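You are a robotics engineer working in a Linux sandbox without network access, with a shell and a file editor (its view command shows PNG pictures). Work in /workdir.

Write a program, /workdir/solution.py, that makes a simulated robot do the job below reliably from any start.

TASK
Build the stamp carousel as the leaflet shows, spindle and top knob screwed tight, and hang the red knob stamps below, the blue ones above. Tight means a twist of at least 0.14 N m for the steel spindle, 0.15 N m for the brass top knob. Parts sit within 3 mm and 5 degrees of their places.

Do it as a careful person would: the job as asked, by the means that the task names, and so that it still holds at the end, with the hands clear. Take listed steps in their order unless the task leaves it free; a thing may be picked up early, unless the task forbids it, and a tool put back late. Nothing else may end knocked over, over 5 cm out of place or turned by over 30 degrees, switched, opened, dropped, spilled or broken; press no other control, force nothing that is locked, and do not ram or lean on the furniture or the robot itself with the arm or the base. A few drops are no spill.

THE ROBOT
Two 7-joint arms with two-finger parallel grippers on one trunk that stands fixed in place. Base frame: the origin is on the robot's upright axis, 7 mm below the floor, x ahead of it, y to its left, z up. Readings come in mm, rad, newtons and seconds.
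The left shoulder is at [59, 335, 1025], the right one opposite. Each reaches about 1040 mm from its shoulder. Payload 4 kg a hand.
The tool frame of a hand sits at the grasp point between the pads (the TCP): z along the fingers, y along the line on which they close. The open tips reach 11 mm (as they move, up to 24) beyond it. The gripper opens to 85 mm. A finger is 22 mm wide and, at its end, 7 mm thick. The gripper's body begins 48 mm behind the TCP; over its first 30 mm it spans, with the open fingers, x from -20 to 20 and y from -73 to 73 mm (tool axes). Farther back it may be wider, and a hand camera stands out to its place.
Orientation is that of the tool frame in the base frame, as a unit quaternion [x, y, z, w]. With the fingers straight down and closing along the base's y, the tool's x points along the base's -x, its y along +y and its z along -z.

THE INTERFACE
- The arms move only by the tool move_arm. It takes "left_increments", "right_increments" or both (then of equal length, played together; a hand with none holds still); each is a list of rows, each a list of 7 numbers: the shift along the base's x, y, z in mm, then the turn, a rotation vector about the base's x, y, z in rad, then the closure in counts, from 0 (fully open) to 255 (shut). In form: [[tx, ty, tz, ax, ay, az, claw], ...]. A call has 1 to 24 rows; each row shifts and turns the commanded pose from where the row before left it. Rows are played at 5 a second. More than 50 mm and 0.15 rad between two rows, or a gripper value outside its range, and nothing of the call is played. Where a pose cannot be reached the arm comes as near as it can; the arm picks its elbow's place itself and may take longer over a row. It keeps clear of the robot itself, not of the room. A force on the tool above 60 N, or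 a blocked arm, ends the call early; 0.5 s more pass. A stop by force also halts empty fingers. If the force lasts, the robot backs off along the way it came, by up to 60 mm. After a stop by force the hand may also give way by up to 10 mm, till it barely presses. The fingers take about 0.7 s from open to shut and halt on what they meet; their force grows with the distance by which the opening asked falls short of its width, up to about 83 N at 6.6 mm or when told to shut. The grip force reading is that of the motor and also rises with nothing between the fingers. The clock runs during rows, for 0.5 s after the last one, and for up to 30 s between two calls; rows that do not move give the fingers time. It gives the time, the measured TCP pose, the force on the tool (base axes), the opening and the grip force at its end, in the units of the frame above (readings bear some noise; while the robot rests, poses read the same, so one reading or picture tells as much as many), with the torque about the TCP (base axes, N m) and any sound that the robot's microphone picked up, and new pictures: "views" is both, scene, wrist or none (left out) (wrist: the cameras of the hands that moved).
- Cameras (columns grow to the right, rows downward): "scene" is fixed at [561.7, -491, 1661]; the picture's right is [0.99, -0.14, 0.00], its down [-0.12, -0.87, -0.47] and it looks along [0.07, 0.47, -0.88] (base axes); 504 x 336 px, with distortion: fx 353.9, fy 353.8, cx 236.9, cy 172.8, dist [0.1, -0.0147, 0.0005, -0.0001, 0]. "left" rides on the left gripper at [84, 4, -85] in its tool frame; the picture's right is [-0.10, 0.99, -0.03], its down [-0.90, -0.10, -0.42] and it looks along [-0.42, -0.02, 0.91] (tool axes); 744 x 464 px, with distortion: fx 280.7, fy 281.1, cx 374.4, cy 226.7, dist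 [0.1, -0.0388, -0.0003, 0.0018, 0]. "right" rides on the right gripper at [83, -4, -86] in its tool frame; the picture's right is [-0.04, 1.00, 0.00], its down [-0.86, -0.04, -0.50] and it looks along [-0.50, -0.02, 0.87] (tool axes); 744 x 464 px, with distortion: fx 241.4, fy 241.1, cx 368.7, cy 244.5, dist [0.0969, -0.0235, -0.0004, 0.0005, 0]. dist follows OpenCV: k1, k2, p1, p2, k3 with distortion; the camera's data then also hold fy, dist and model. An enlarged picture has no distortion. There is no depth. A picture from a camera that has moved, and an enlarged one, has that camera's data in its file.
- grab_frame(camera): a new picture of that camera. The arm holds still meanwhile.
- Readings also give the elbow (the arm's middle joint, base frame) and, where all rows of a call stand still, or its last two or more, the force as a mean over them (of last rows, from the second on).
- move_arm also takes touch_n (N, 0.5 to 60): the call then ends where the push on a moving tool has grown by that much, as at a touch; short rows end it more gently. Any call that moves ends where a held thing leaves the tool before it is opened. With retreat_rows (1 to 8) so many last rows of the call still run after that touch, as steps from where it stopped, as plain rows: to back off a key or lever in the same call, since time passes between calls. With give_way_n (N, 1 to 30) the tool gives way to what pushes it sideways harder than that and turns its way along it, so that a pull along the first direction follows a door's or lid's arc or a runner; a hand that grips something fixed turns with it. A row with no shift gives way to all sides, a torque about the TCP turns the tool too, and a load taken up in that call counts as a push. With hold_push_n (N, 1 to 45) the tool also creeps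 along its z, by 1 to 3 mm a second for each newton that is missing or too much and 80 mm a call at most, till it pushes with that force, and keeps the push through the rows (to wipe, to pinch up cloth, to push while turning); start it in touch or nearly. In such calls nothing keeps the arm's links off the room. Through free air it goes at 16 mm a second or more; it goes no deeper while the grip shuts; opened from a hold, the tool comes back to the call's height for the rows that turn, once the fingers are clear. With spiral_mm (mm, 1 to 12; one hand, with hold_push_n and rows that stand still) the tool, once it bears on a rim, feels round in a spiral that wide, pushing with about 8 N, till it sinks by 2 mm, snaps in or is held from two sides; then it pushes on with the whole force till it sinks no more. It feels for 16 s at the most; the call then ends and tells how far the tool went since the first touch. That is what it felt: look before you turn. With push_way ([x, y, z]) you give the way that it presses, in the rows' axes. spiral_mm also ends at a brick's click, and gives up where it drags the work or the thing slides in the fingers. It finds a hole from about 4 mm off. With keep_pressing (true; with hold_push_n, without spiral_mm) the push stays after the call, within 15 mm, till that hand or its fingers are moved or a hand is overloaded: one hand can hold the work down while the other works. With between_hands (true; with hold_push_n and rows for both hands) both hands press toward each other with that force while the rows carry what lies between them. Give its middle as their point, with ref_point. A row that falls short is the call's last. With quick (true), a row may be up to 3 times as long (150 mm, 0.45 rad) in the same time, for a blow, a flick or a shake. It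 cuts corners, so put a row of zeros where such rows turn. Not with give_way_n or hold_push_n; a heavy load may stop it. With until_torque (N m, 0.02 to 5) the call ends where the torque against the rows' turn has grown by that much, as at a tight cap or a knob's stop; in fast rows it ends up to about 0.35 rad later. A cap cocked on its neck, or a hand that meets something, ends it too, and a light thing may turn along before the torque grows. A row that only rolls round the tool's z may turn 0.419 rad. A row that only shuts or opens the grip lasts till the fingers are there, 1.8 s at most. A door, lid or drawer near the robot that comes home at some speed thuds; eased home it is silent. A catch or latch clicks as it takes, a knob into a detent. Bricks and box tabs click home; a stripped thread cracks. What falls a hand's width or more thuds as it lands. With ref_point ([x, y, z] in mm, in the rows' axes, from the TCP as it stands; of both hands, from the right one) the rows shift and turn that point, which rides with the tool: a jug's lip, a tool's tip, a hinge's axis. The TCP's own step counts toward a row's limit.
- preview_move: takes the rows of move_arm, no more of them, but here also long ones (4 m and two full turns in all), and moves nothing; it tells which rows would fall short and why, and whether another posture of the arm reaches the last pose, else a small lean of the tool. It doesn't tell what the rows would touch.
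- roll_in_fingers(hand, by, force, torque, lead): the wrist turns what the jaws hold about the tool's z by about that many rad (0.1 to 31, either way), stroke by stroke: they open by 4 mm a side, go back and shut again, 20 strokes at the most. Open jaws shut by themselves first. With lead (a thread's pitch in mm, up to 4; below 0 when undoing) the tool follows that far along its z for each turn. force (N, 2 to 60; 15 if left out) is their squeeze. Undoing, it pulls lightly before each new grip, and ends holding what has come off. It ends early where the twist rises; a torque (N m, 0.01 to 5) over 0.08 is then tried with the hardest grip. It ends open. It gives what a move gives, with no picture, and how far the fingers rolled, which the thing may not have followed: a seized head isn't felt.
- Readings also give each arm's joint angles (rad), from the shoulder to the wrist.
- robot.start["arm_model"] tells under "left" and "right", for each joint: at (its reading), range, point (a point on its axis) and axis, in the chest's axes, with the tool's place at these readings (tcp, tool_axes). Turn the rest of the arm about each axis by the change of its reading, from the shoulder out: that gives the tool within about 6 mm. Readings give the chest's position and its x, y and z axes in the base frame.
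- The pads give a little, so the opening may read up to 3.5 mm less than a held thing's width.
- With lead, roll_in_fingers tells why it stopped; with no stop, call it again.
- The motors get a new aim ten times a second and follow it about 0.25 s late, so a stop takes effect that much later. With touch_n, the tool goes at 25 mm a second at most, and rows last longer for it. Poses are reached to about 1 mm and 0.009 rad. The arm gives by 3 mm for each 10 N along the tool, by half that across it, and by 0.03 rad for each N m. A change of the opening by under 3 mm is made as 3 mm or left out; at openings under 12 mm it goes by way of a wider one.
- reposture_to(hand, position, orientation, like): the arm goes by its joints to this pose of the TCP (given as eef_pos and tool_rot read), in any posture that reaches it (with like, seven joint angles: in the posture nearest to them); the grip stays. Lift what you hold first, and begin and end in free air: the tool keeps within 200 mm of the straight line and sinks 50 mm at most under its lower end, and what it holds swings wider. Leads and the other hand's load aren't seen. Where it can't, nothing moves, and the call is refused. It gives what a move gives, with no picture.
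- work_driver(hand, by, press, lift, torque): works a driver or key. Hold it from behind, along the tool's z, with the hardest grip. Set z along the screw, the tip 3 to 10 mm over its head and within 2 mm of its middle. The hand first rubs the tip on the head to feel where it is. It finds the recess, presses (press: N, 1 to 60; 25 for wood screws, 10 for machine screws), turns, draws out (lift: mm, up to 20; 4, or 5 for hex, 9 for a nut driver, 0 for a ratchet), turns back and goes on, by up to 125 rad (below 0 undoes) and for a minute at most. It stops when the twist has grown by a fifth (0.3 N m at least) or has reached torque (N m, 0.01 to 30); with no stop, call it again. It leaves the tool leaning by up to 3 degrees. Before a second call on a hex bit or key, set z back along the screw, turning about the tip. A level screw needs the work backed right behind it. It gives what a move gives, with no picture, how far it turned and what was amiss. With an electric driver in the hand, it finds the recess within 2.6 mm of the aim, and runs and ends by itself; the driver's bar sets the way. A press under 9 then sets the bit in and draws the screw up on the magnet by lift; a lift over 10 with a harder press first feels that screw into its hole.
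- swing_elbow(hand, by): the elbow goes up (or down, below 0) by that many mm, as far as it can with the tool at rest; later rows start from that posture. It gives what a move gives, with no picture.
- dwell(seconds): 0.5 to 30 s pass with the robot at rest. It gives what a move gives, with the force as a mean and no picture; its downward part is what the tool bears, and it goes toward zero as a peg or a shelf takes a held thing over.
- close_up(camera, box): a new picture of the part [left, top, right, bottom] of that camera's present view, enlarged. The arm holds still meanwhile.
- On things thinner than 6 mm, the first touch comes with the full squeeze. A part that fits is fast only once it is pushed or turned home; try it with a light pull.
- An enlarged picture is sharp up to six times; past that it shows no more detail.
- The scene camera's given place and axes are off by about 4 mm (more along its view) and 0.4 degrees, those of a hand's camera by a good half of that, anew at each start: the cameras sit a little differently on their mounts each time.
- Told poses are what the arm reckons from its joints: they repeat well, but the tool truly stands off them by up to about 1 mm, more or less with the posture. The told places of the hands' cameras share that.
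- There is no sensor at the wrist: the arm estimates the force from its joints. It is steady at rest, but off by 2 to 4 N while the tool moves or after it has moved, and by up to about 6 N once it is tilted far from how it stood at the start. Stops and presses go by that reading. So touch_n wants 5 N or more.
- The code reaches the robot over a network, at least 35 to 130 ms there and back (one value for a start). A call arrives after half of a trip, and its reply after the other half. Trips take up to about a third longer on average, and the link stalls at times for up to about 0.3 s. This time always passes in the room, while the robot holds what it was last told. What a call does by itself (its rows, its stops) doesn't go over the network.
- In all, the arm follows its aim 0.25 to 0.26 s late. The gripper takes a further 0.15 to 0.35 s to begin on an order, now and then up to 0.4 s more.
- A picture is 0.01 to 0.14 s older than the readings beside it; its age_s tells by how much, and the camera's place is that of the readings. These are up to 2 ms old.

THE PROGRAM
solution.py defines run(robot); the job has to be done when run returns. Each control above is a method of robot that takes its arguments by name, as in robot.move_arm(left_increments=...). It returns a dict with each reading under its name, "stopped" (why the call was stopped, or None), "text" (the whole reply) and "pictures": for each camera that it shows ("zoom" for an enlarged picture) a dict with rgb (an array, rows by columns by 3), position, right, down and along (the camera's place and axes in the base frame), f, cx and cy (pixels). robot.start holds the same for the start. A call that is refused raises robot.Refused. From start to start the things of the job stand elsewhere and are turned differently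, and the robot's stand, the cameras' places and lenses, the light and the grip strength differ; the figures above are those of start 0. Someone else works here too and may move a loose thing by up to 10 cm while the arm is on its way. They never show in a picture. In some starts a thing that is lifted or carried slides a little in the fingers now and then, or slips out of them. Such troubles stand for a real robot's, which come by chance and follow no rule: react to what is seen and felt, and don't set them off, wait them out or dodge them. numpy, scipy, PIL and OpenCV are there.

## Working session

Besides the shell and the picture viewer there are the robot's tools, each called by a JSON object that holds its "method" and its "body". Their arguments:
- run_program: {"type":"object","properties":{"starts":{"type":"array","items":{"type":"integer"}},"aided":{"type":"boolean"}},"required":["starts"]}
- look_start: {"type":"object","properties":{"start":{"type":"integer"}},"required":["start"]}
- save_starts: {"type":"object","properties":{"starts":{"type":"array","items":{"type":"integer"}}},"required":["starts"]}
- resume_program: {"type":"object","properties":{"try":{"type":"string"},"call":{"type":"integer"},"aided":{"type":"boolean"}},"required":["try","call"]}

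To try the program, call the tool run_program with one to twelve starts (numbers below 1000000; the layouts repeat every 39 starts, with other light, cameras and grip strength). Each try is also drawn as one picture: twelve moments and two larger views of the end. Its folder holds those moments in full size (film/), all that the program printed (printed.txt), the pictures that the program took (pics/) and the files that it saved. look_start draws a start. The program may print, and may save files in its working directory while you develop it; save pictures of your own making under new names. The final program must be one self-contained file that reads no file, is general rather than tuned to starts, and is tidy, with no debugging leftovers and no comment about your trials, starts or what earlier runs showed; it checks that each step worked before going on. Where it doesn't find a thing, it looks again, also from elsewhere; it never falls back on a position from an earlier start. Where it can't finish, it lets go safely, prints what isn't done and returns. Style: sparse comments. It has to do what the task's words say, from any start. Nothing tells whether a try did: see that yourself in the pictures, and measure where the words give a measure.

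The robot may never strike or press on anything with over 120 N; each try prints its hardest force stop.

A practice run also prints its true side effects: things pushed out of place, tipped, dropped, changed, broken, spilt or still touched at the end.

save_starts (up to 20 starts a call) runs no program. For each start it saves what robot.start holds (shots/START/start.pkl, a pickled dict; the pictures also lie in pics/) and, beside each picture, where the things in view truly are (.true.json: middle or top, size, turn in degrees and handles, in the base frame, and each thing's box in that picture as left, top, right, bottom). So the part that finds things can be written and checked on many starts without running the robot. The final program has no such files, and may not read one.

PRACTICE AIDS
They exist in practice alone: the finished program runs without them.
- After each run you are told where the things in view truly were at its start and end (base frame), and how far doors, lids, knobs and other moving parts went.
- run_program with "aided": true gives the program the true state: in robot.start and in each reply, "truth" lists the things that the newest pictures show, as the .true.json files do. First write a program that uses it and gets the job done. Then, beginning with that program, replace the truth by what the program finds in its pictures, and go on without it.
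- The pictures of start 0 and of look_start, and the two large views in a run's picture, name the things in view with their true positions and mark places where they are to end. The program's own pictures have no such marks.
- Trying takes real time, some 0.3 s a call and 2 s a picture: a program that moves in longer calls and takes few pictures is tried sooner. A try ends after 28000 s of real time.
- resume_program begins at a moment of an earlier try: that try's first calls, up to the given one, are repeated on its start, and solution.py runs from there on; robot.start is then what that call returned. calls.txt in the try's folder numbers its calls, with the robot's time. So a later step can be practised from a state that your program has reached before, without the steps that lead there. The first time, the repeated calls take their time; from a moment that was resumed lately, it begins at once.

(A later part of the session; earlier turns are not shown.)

```bash
cd /workdir && wc -l dev/src/*.py && cat dev/mk.sh && cat dev/src/10_head.py dev/src/15_shapes.py
```

```text
  112 dev/src/10_head.py
  230 dev/src/15_shapes.py
   95 dev/src/20_view.py
  156 dev/src/30_fit.py
  162 dev/src/40_bench.py
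  184 dev/src/50_arm.py
   79 dev/src/60_plan.py
  609 dev/src/70_job.py
 1627 total
#!/bin/bash
cd /workdir
if [ "$1" = final ]; then cat dev/src/*.py | grep -v '# DEV$' > solution.py; else cat dev/src/*.py dev/rec.py > solution.py; fi
python3 -m py_compile solution.py && wc -l solution.py
"""Builds the stamp carousel in the leaflet's order and hangs the stamps on it.

Units: mm, rad, N. The parts are found by fitting their outlines to the hand cameras' pictures.
"""
import copy
import functools
import itertools

import cv2
import numpy as np
from scipy.ndimage import gaussian_filter1d
from scipy.optimize import linear_sum_assignment
from scipy.spatial.transform import Rotation

X, Y, UP = np.eye(3)
DOWN = np.diag([-1.0, 1.0, -1.0])
MIRROR = np.array([1, -1, 1])
DEG = np.pi / 180


class GiveUp(Exception):
    """The job cannot be finished."""


class Trouble(Exception):
    """A step did not work and may be tried again."""


class Slipped(Trouble):
    """The held part has left the fingers."""


class OutOfReach(Trouble):
    """The arm cannot go that way."""


# ---------------------------------------------------------------- geometry

def norm(v):
    return np.linalg.norm(v, axis=-1)


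def unit(v):
    return v / np.maximum(norm(v), 1e-9)[..., None]


def dot(a, b):
    return (a * b).sum(-1)


def wrap(angle, period=2 * np.pi):
    return (angle + period / 2) % period - period / 2


def heading(angle):
    return np.stack([np.cos(angle), np.sin(angle), np.zeros_like(angle, float)], -1)


def bearing(v):
    return np.arctan2(v[..., 1], v[..., 0])


def turn(vector):
    return Rotation.from_rotvec(vector).as_matrix()


def turn_vector(matrix):
    return Rotation.from_matrix(matrix).as_rotvec()


def swing(a, b):
    """The shortest turn that takes the direction a to b."""
    across = np.cross(a, b)
    return unit(across + 1e-9 * X) * np.arctan2(norm(across), a @ b)


class Pose:
    def __init__(self, p, R=np.eye(3)):
        self.p, self.R = np.array(p, float), np.array(R, float)

    def __matmul__(self, other):
        return Pose(self.p + self.R @ other.p, self.R @ other.R)

    @property
    def axis(self):
        return self.R[:, 2]

    @property
    def tilt(self):
        return np.arccos(np.clip(self.R[2, 2], -1, 1))

    def inverse(self):
        return Pose(-self.p @ self.R, self.R.T)

    def to_world(self, points):
        return points @ self.R.T + self.p

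    def to_local(self, points):
        return (points - self.p) @ self.R

    def shifted(self, by):
        return Pose(self.p + by, self.R)

    def turned(self, vector, about=None):
        about = self.p if about is None else about
        R = turn(vector)
        return Pose(about + R @ (self.p - about), R @ self.R)


def box(xs, ys, zs):
    return np.array(list(itertools.product(xs, ys, zs)), float)

# ---------------------------------------------------------------- shapes

def stations(length, spacing):
    count = max(int(length / spacing), 1)
    return (np.arange(count) + 0.5) / count


class Shape:
    """A turned part at nominal size: its profile of (radius, height) from the bottom up.

    creases: the corners of the profile that show even away from the silhouette.
    grip: height of the band by which it is held, how far the finger tips reach below that, squeeze.
    """

    def __init__(self, name, profile, creases, grip=None, hue=None, slots=0, place=0.0):
        self.name, self.grip, self.hue, self.slots, self.place = name, grip, hue, slots, place
        self.profile = profile = np.array(profile, float)
        self.radius, self.height = profile.max(0)
        self.span = np.hypot(self.radius, self.height / 2)
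        steps = np.diff(profile, axis=0)
        normals = unit(steps)[:, ::-1] * [1, -1]
        self.flanks = np.array([[*(start + t * step), *normal]
                                for start, step, normal in zip(profile, steps, normals)
                                if normal[0] > 0.3 and start[0] < 30
                                for t in stations(norm(step), 2.5)])
        self.cores = np.array([[min(a[0], b[0]) - 0.4, a[1] + 0.05, b[1] - 0.05]
                               for a, b in zip(profile, profile[1:])
                               if b[1] > a[1] and not (slots and a[0] > 30)])
        self.cloud = np.vstack([r * heading(2 * np.pi * stations(r + 4, 1)) + z * UP
                                for start, step in zip(profile, steps)
                                for r, z in np.linspace(start + step, start, int(norm(step) / 7) + 1, endpoint=False)])
        edges = []
        for i, (r, z) in enumerate(profile[1:-1], 1):
            for out in heading(2 * np.pi * stations(np.clip(2 * np.pi * r, 30, 300), 2.5)):
                if not self.in_slot(r * out):
                    faces = [a * out + b * UP for a, b in normals[i - 1:i + 1]]
                    edges.append([r * out + z * UP, np.cross(UP, out), *faces, UP * (i in creases)])
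        self.rings, self.edges = np.array(edges), np.array(edges + list(self.slot_edges()))

    def slot_side(self):
        end = self.place - 5.6
        return np.array([(end, 0), (end, 6), (self.radius - 5.6, 6), (self.radius - 0.6, 9.1)])

    def slot_edges(self):
        side = self.slot_side()
        for k, flip in itertools.product(range(self.slots), (1, -1)):
            angle = 2 * np.pi * k / self.slots
            axes = np.array([heading(angle), flip * heading(angle + np.pi / 2)])
            for a, step in zip(side, np.diff(side, axis=0)):
                wall = unit(step)[::-1] * [1, -1] @ axes
                for t in stations(norm(step), 1.8):
                    yield [(a + t * step) @ axes + PLATE * UP, unit(step) @ axes, wall, UP, UP]
                    yield [(a + t * step) @ axes, unit(step) @ axes, wall, -UP, 0 * UP]

    def in_slot(self, points):
        if not self.slots:
            return False
        angle, r = wrap(bearing(points), 2 * np.pi / self.slots), norm(points[..., :2])
        return abs(r * np.sin(angle)) < np.interp(r * np.cos(angle), *self.slot_side()[1:].T, left=0)

    def outline(self, eye, rough):
        """Points and tangents of the lines that show from the eye; if rough, without slots and creases."""
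        points, tangents, below, above, crease = np.moveaxis(self.rings if rough else self.edges, 1, 0)
        first, second = dot(below, eye - points) > 0, dot(above, eye - points) > 0
        shown = (first != second) | (first & (crease[:, 2] > rough))
        points, tangents = [points[shown]], [tangents[shown]]
        r, z, out, up = self.flanks.T
        cosine = (r - up / out * (eye[2] - z)) / max(norm(eye[:2]), 1e-6)
        grazed = abs(cosine) < 1
        r, z, out, up = self.flanks[grazed].T[:, :, None]
        for side in (1, -1):
            way = heading(bearing(eye) + side * np.arccos(cosine[grazed]))
            points.append(r * way + z * UP)
            tangents.append(out * UP - up * way)
        return np.vstack(points), np.vstack(tangents)

    def hides(self, points, eye):
        ray = eye - points
        rise = np.where(abs(ray[:, 2:]) < 1e-6, 1e-6, ray[:, 2:])
        r, low, high = self.cores.T
        enter, leave = np.sort([(low - points[:, 2:]) / rise, (high - points[:, 2:]) / rise], 0).clip(0, 1)
        nearest = -dot(points[:, :2], ray[:, :2]) / (dot(ray[:, :2], ray[:, :2]) + 1e-9)
        t = np.clip(nearest[:, None], enter, leave)
        passing = np.hypot(points[:, :1] + t * ray[:, :1], points[:, 1:2] + t * ray[:, 1:2])
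        hidden = ((leave > enter) & (passing < r)).any(1)
        if self.slots:
            t = (PLATE - 0.1 - points[:, 2:]) / rise
            crossing = points + t * ray
            hidden |= (t[:, 0] > 0) & (norm(crossing[:, :2]) < self.radius - 0.3) & ~self.in_slot(crossing)
        return hidden


def tube(name, length, hue):
    return Shape(name, [(5.3, 0), (7.4, 0), (7.95, 0.5), (7.95, length - 0.5), (7.4, length), (5.3, length - 0.4),
                        (5.3, length - 4)], {}, (length - 7, 7, 3.5), hue)


def wheel(name, radius, slots, place):
    return Shape(name, [(5.3, 0), (radius, 0), (radius, PLATE), (12.9, PLATE), (12.9, 24), (5.3, 24), (5.3, 20)],
                 {2, 3, 4}, (18, 7, 5.0), PALE, slots, place)


def stamp(name, radius, hue):
    return Shape(name, [(0, 0), (radius - 2, 0), (radius - 1.6, 4.5), (radius, 5.1), (radius, 22.4),
                        (radius - 1.3, 23.3), (8.8, 23.3), (4.9, 29.7), (4.9, HEAD), (11.4, HEAD + 0.6),
                        (11.7, 57.3), (9.3, 61), (4, 63), (0, 63)], {6}, (53, 3, 3.5), hue)


RED, GREEN, BLUE, GOLD, BLACK, PALE = range(8, 14)
PLATE, HEAD = 5.0, 46.0
FOOT = Shape("foot", [(0, 0), (65.4, 0), (66, 2.5), (66, 10), (64, 12.4), (16, 24), (3, 24), (3, 35), (2, 36),
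                      (0, 36)], {})
SPINDLE = Shape("spindle", [(0, 0), (12.9, 0), (12.9, 18), (5, 18), (5, 179.3), (2.9, 181), (2.9, 190), (2, 191),
                            (0, 191)], {2}, (162, 14, 3.5))
BRASS_TUBE, BLACK_TUBE = tube("brass tube", 52, GOLD), tube("black tube", 62, BLACK)
LARGE_WHEEL, SMALL_WHEEL = wheel("large wheel", 78, 5, 62), wheel("small wheel", 56, 4, 41)
RED_STAMP, BLUE_STAMP = stamp("red stamp", 19, RED), stamp("blue stamp", 14, BLUE)
KNOB = Shape("knob", [(0, 0), (8.3, 0), (8.8, 11.5), (13.9, 14.3), (13.9, 24.3), (12.4, 26), (0, 26)], {},
             (19, 8, 3.5), GOLD)


class Part:
    def __init__(self, shape, pose, scale):
        self.shape, self.pose, self.scale = shape, pose, scale
        self.quality, self.evidence, self.inspected = 0.0, 0, False

    def at(self, height):
        return self.pose.p + self.scale * height * self.pose.axis

    @property
    def middle(self):
        return self.at(self.shape.height / 2)

    @property
    def top(self):
        return self.at(self.shape.height)

    @property
    def width(self):
        """Across the band by which it is held."""
        height = self.shape.grip[0]
        return 2 * self.scale * max(r + 0.4 for r, low, high in self.shape.cores if low < height < high)

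    def placed(self, pose):
        return Part(self.shape, pose, self.scale)

    def skin(self):
        return self.pose.to_world(self.scale * self.shape.cloud)

    def hides(self, points, eye):
        return self.shape.hides(self.pose.to_local(points) / self.scale, self.pose.to_local(eye) / self.scale)

    def outline(self, eye, rough=False):
        """Points of the outline seen from the eye, and the directions across it."""
        local = self.pose.to_local(eye) / self.scale
        points, tangents = self.shape.outline(local, rough)
        across = np.cross(unit(points - local), tangents)
        keep = (norm(across) > 0.15) & ~self.shape.hides(points, local)
        return self.pose.to_world(self.scale * points[keep]), unit(across[keep]) @ self.pose.R.T

    def seen(self, view, others):
        points, across = self.outline(view.pose.p)
        keep = view.shows(points)
        way = unit(self.middle - view.pose.p)
        for other in others:
            aside = (isinstance(other, Part)
                     and norm(np.cross(other.middle - self.middle, way)) > self.shape.span + other.shape.span)
            if other is not self and other is not view.hand and not aside:
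                keep &= ~other.hides(points, view.pose.p)
        return points[keep], across[keep]


def finger_tip(gap):
    return np.sqrt(57.15 ** 2 - (gap / 2 - 4.9) ** 2) - 32.6


class Hand:
    """A gripper as boxes that fill its half with y over 0, from the pad back."""

    def __init__(self, pose, gap, camera):
        h, tip = gap / 2, finger_tip(gap)
        x, y, z = camera.p - 11 * camera.axis
        boxes = [(-11, 11, h, h + 7.5, tip - 37.5, tip), (-8, 8, h, h + 14.5, tip - 39, tip - 6.5),
                 (-14, 14, h + 1, h + 22, tip - 60, tip - 37)]
        links = [(19.5, (h + 8, tip - 44.5), (13, -77)), (14, (h + 26, tip - 51), (56 + h / 6, -64 - h / 2))]
        for half, a, b in links:
            for ends in itertools.pairwise(np.linspace(a, b, 4)):
                boxes.append((-half, half, *np.ravel([np.min(ends, 0) - 6, np.max(ends, 0) + 6], "F")))
        boxes += [(-20, 20, 0, 30, -97, -50), (-20, 20, 0, 62, -97, -62), (-38, 38, 0, 38, -160, -97),
                  (-47, 47, 0, 47, -340, -160), (-53, -30, 0, 16, -120, -83), (37, 75, 0, 12, -125, -112),
                  (x - 15, x + 15, 0, abs(y) + 13, z - 15, z + 15), (35, 75, 0, 46, -165, -135)]
        self.pose, self.boxes = pose, np.array(boxes, float).reshape(-1, 3, 2)
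        corners = np.vstack([box(*sides) for sides in self.boxes])
        self.corners = np.stack([corners, corners * MIRROR], 1).reshape(-1, 16, 3)

    def hides(self, points, eye, count=None):
        low, high = np.moveaxis(self.boxes[:count] + [-0.8, 0.8], -1, 0)
        points, eye, hidden = self.pose.to_local(points), self.pose.to_local(eye), False
        for side in (1, MIRROR):
            ray = ((points - eye) * side + 1e-9)[..., None, :]
            a, b = (low - eye * side) / ray, (high - eye * side) / ray
            enter, leave = np.minimum(a, b).max(-1), np.maximum(a, b).min(-1)
            hidden = hidden | ((enter < leave) & (enter < 1) & (enter > 0)).any(-1)
        return hidden

    def distance(self, points, fingers):
        """From the nearest of some points in the tool frame; the fingers may come closer than the rest."""
        points = points[(abs(points[:, :2] - [20, 0]) < 115).all(1) & (points[:, 2] < 65)]
        points[:, 1] = abs(points[:, 1])
        outside = np.maximum(self.boxes[..., 0] - points[:, None], points[:, None] - self.boxes[..., 1])
        nearest = norm(np.maximum(outside, 0)).min(0, initial=40.0)
        return min(fingers * nearest[:2].min(), nearest[2:].min())


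class Pads:
    """The straight edges of a hand's open pads, by which its camera is placed."""

    def __init__(self, view):
        self.pose, self.gap = view.tool, view.gap

    def seen(self, view, others):
        h, tip = self.gap / 2, finger_tip(self.gap)
        lines = [((-11, h, tip - 7), (-11, h, tip - 33)), ((-5, h, tip), (4, h, tip)),
                 ((11, h + 7.5, tip - 7), (11, h + 7.5, tip - 30))]
        points = np.vstack([np.linspace(a, b, 16) * [1, side, 1] for a, b in lines for side in (1, -1)])
        tangents = np.repeat([UP, X, UP], 32, 0) @ self.pose.R.T
        points = self.pose.to_world(points)
        return points, unit(np.cross(points - view.pose.p, tangents))
```

```bash
cd /workdir && cat dev/src/50_arm.py dev/src/60_plan.py
```

```text
# ---------------------------------------------------------------- arms

YAWS = np.arange(24) * np.pi / 12
NARROW, WIDE = 14.0, 85.3


def tool_pose(p, yaw, lean=np.zeros(3)):
    return Pose(p, turn(lean) @ turn(yaw * UP) @ DOWN)


def yaw_and_lean(pose):
    lean = swing(-UP, pose.axis)
    return bearing(-(turn(-lean) @ pose.R)[:, 0]), lean


def line(a, b, step=40.0, spin=0):
    """Poses from a to b; spin adds whole turns about the upright."""
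    (yaw_a, lean_a), (yaw_b, lean_b) = yaw_and_lean(a), yaw_and_lean(b)
    yaw, lean = wrap(yaw_b - yaw_a) + 2 * np.pi * spin, lean_b - lean_a
    count = int(max(norm(b.p - a.p) / step, (abs(yaw) + norm(lean)) / 0.145)) + 1
    return [tool_pose(a.p + t * (b.p - a.p), yaw_a + t * yaw, lean_a + t * lean)
            for t in np.arange(1, count + 1) / count]


class Link:
    """The robot with its newest readings."""

    def __init__(self, robot):
        self.robot, self.now = robot, dict(robot.start)

    def call(self, name, **arguments):
        try:
            reply = getattr(self.robot, name)(**arguments)
        except self.robot.Refused as refusal:
            raise OutOfReach(f"{name} was refused: {refusal}") from None
        self.now.update(reply)
        return reply


class Arm:
    def __init__(self, link, side):
        self.link, self.side = link, side
        self.sign = 1 if side == "left" else -1
        model = link.now["arm_model"][side]
        joints = np.array(model["point"])
        self.shoulder = joints[1] + link.now["chest position"]
        self.upper, self.fore = norm(joints[3] - joints[1]), norm(joints[5] - joints[3])
        self.palm = norm(joints[5] - model["tcp"])
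        self.easy = self.reading("joint angles")
        self.resume()
        self.mount = np.zeros(6)
        self.held = self.hold = self.perch = None
        self.bracket = self.pose.inverse() @ camera_pose(link.now["pictures"][side])
        self.lens = View(link.now["pictures"][side], self)

    def reading(self, name):
        return np.array(self.link.now[f"{self.side}_{name}"], float)

    @property
    def pose(self):
        return Pose(self.reading("eef_pos"), Rotation.from_quat(self.reading("tool_rot")).as_matrix())

    @property
    def width(self):
        return float(self.reading("grip_width"))

    @staticmethod
    def counts(width):
        return int(np.clip(round((85.3 - width) * 2.97), 0, 255))

    def hand(self, gap=None):
        return Hand(self.pose, gap or self.width, self.bracket)

    def posture(self, pose):
        """Stretch, wrist bend and wrist roll at a pose, with the elbow up and a little out."""
        out = pose.p - self.palm * pose.axis - self.shoulder
        stretch = norm(out)
        out = out / stretch
        along = min((self.upper ** 2 - self.fore ** 2 + stretch ** 2) / (2 * stretch), self.upper)
        side = unit(np.array([-out[1], out[0], 0.0]))
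        raised = 0.94 * unit(UP - out * out[2]) + 0.34 * self.sign * side
        fore = unit((stretch - along) * out - np.sqrt(self.upper ** 2 - along ** 2) * raised)
        x, y, z = fore @ pose.R
        bend = np.arccos(np.clip(z, -1, 1)) * np.sign((fore - z * pose.axis) @ (out + 0.5 * UP))
        return stretch, bend, np.arctan2(-y, x)

    def strain(self, pose):
        """Zero in an easy posture, one at a joint's end."""
        stretch, bend, roll = self.posture(pose)
        return max(0.0, (stretch - 660) / 62, (320 - stretch) / 60, (0.7 - bend) / 0.45,
                   (bend - 1.6) / 0.36, (abs(roll) - 2.0) / 0.7)

    def sweep(self, a, b, step=40.0):
        """The line from a to b that keeps the wrist's roll within its range."""
        def roughness(path):
            rolls = np.unwrap([self.posture(pose)[2] for pose in [a] + path[::3] + [b]])
            rolls += 2 * np.pi * round((self.sign * self.reading("joint angles")[6] - rolls[0]) / (2 * np.pi))
            return abs(rolls[-1])
        return min((line(a, b, step, spin) for spin in (0, -1, 1)), key=roughness)

    def rows(self, path):
        return [[*map(float, b.p - a.p), *map(float, turn_vector(b.R @ a.R.T)), self.claw]
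                for a, b in zip([self.aim] + path, path)]

    def can_follow(self, path):
        every = -(-len(path) // 23)
        rows = self.rows(path[every - 1:-1:every] + path[-1:])
        reply = self.link.call("preview_move", **{f"{self.side}_increments": rows})
        return f"{self.side} hand would fall short" not in reply

    def follow(self, path, **options):
        """Plays a path. True if a stop that was asked for ended it."""
        for i in range(0, len(path), 24):
            piece = path[i:i + 24]
            reply = self.link.call("move_arm", **{f"{self.side}_increments": self.rows(piece)}, **options)
            why = reply["stopped"]
            if why:
                self.aim = self.pose if "measured" in why else Pose(self.pose.p, piece[-1].R)
                if "left the tool" in why:
                    raise Slipped("the part left the fingers")
                if "asked" in why:
                    return True
                self.aim = self.pose
                raise Trouble(why)
            self.aim = piece[-1]
        if "hold_push_n" in options:
            self.aim = self.aim.shifted(self.aim.axis * ((self.pose.p - self.aim.p) @ self.aim.axis))
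        if norm(self.pose.p - self.aim.p) > 12:
            self.aim = self.pose
            raise OutOfReach("the arm fell short")
        return False

    def go(self, pose, step=40.0, **options):
        return self.follow(line(self.aim, pose, step) + [pose], **options)

    def shift(self, by, step=40.0, **options):
        return self.go(self.aim.shifted(by), step, **options)

    def sweep_to(self, pose):
        self.follow(self.sweep(self.aim, pose, 45) + [pose] * 2)

    def resume(self):
        """Takes up where a call that moves by itself has left the hand."""
        self.aim, self.claw = self.pose, self.counts(self.width)

    def unwind(self):
        """Goes back to an easy posture if the shoulder has wound itself up; the hand must be in free air."""
        joints, pose = self.reading("joint angles"), self.aim
        if joints[1] < 0 or abs(joints[0]) > 1.7 or abs(joints[2]) > 1.8:
            self.link.call("reposture_to", hand=self.side, position=pose.p.tolist(),
                           orientation=Rotation.from_matrix(pose.R).as_quat().tolist(),
                           like=[*map(float, self.easy[:6]), float(joints[6])])

    def grip(self, width):
        self.claw = self.counts(width)
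        self.follow([self.aim] * 2)

    def look(self, points=None):
        """A picture from this hand's camera, enlarged round the points if some are given."""
        if points is not None:
            pixels = self.lens.moved_to(self.pose).project(points)
            size = np.array(self.lens.size, float)
            low, high = np.maximum(pixels.min(0), 0), np.minimum(pixels.max(0), size)
            part = max(((high - low) / size).max(), 1 / 6)
            if part < 0.85:
                corner = np.clip((low + high - part * size) / 2, 0, (1 - part) * size)
                frame = [int(v) for v in (*corner, *(corner + part * size))]
                return View(self.link.call("close_up", camera=self.side, box=frame)["pictures"]["zoom"], self)
        return View(self.link.call("grab_frame", camera=self.side)["pictures"][self.side], self)

    def viewpoint(self, position, points):
        """An easy pose at a position from which the camera shows the points."""
        hand, way = self.hand(NARROW), points.mean(0) - position

        def cost(pose):
            view = self.lens.moved_to(pose, hand)
            aside = 1 - unit(points.mean(0) - view.pose.p) @ view.pose.axis
            return (4 * self.strain(pose) ** 2 + 3 * (1 - view.shows(points, 15).mean()) + aside
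                    + 0.15 * abs(self.posture(pose)[2]) + 0.3 * (np.pi - pose.tilt))
        leans = [share * swing(-UP, unit(way)) - ahead * Y for share in (0, 0.3, 0.6) for ahead in (0, 0.2, 0.4)]
        return min((tool_pose(position, yaw, lean) for yaw in YAWS[::2] for lean in leans), key=cost)


# ---------------------------------------------------------------- planning

NEVER = 1000.0


class Planner:
    """Rates poses of an arm's hand among the things on the table, leaving out the part that it handles."""

    def __init__(self, job, arm, part=None, gap=None):
        self.bench, self.arm, self.part, self.whim = job.bench, arm, part, job.whim
        self.hand = arm.hand(gap)
        self.cloud = job.bench.cloud(part)

    def clearance(self, pose, hold=None, fingers=1.0):
        room = min(self.hand.distance(pose.to_local(self.cloud), fingers),
                   self.bench.headroom(pose.to_world(self.hand.corners[2:].reshape(-1, 3))).min())
        if hold:
            points, shape = (pose @ hold).to_local(self.cloud) / self.part.scale, self.part.shape
            outside = [norm(points[:, :2]) - shape.radius, abs(points[:, 2] - shape.height / 2) - shape.height / 2]
            room = min(room, np.hypot(*np.maximum(outside, 0)).min())
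        return room

    def choose(self, options):
        """The cost of the best of some short lists of poses, and that list."""
        def effort(poses):
            strain = max(self.arm.strain(pose) for pose in poses)
            roll = self.arm.posture(poses[0])[2]
            crossing = max(0.0, -self.arm.sign * poses[0].p[1]) / 150
            return 3 * strain ** 2 + NEVER * (strain > 1.18) + 0.05 * roll ** 2 + crossing ** 2 + self.whim()
        best = NEVER, None
        for cost, poses in sorted(((effort(poses), poses) for poses in options), key=lambda pair: pair[0]):
            if cost >= best[0]:
                break
            room = min(self.clearance(pose, fingers=3.0) for pose in poses)
            cost += 6 * max(0.0, 1 - room / 16) ** 2 + NEVER * (room < 1.5)
            if cost < best[0]:
                best = cost, poses
        return best

    def grasp(self, slant):
        """The best grasp of the part where it lies."""
        options = []
        for yaw in YAWS if self.part.pose.tilt < 0.6 else self.level_yaws():
            pose = self.part.pose @ Pose(0 * UP, turn(yaw * UP)) @ grip_on(self.part, slant)
            pads = pose.to_world(self.hand.corners[0]) + 2 * pose.axis
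            pose = pose.shifted(UP * max(0.0, (self.bench.ground(pads) + 1 - pads[:, 2]).max()))
            if pose.tilt > 2.1:
                options.append([pose.shifted(-45 * pose.axis), pose.shifted(35 * UP), pose])
        return self.choose(options)

    def level_yaws(self):
        return bearing(self.part.pose.R[2]) + np.array([0, np.pi])

    def placing(self, hold, way, yaws=YAWS):
        """The best way for the hand to take the part through some poses, turned as it likes about its axis."""
        return self.choose([[pose @ Pose(0 * UP, turn(yaw * UP)) @ hold.inverse() for pose in way] for yaw in yaws])

    def route(self, goal):
        """The lowest path to the goal that clears everything."""
        start, hold = self.arm.aim, self.arm.hold
        for height in max(start.p[2], goal.p[2]) + np.arange(0, 400, 20):
            a, b = (pose.shifted((height - pose.p[2]) * UP) for pose in (start, goal))
            across = self.arm.sweep(a, b, 15)
            if all(self.clearance(pose, hold) > np.clip(norm(pose.p - goal.p) / 2, 3, 18) for pose in across):
                break
        return line(start, a) + self.arm.sweep(a, b) + line(b, goal, 30)


def grip_on(part, slant):
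    """The tool's pose in the frame of the part; a slant above 0 leans the part's top toward the camera."""
    height, reach, _ = part.shape.grip
    band = Pose(part.scale * height * UP, DOWN @ turn(slant * Y))
    return band.shifted((reach - finger_tip(part.width)) * band.axis)


def opening(part):
    return part.width + 14
```

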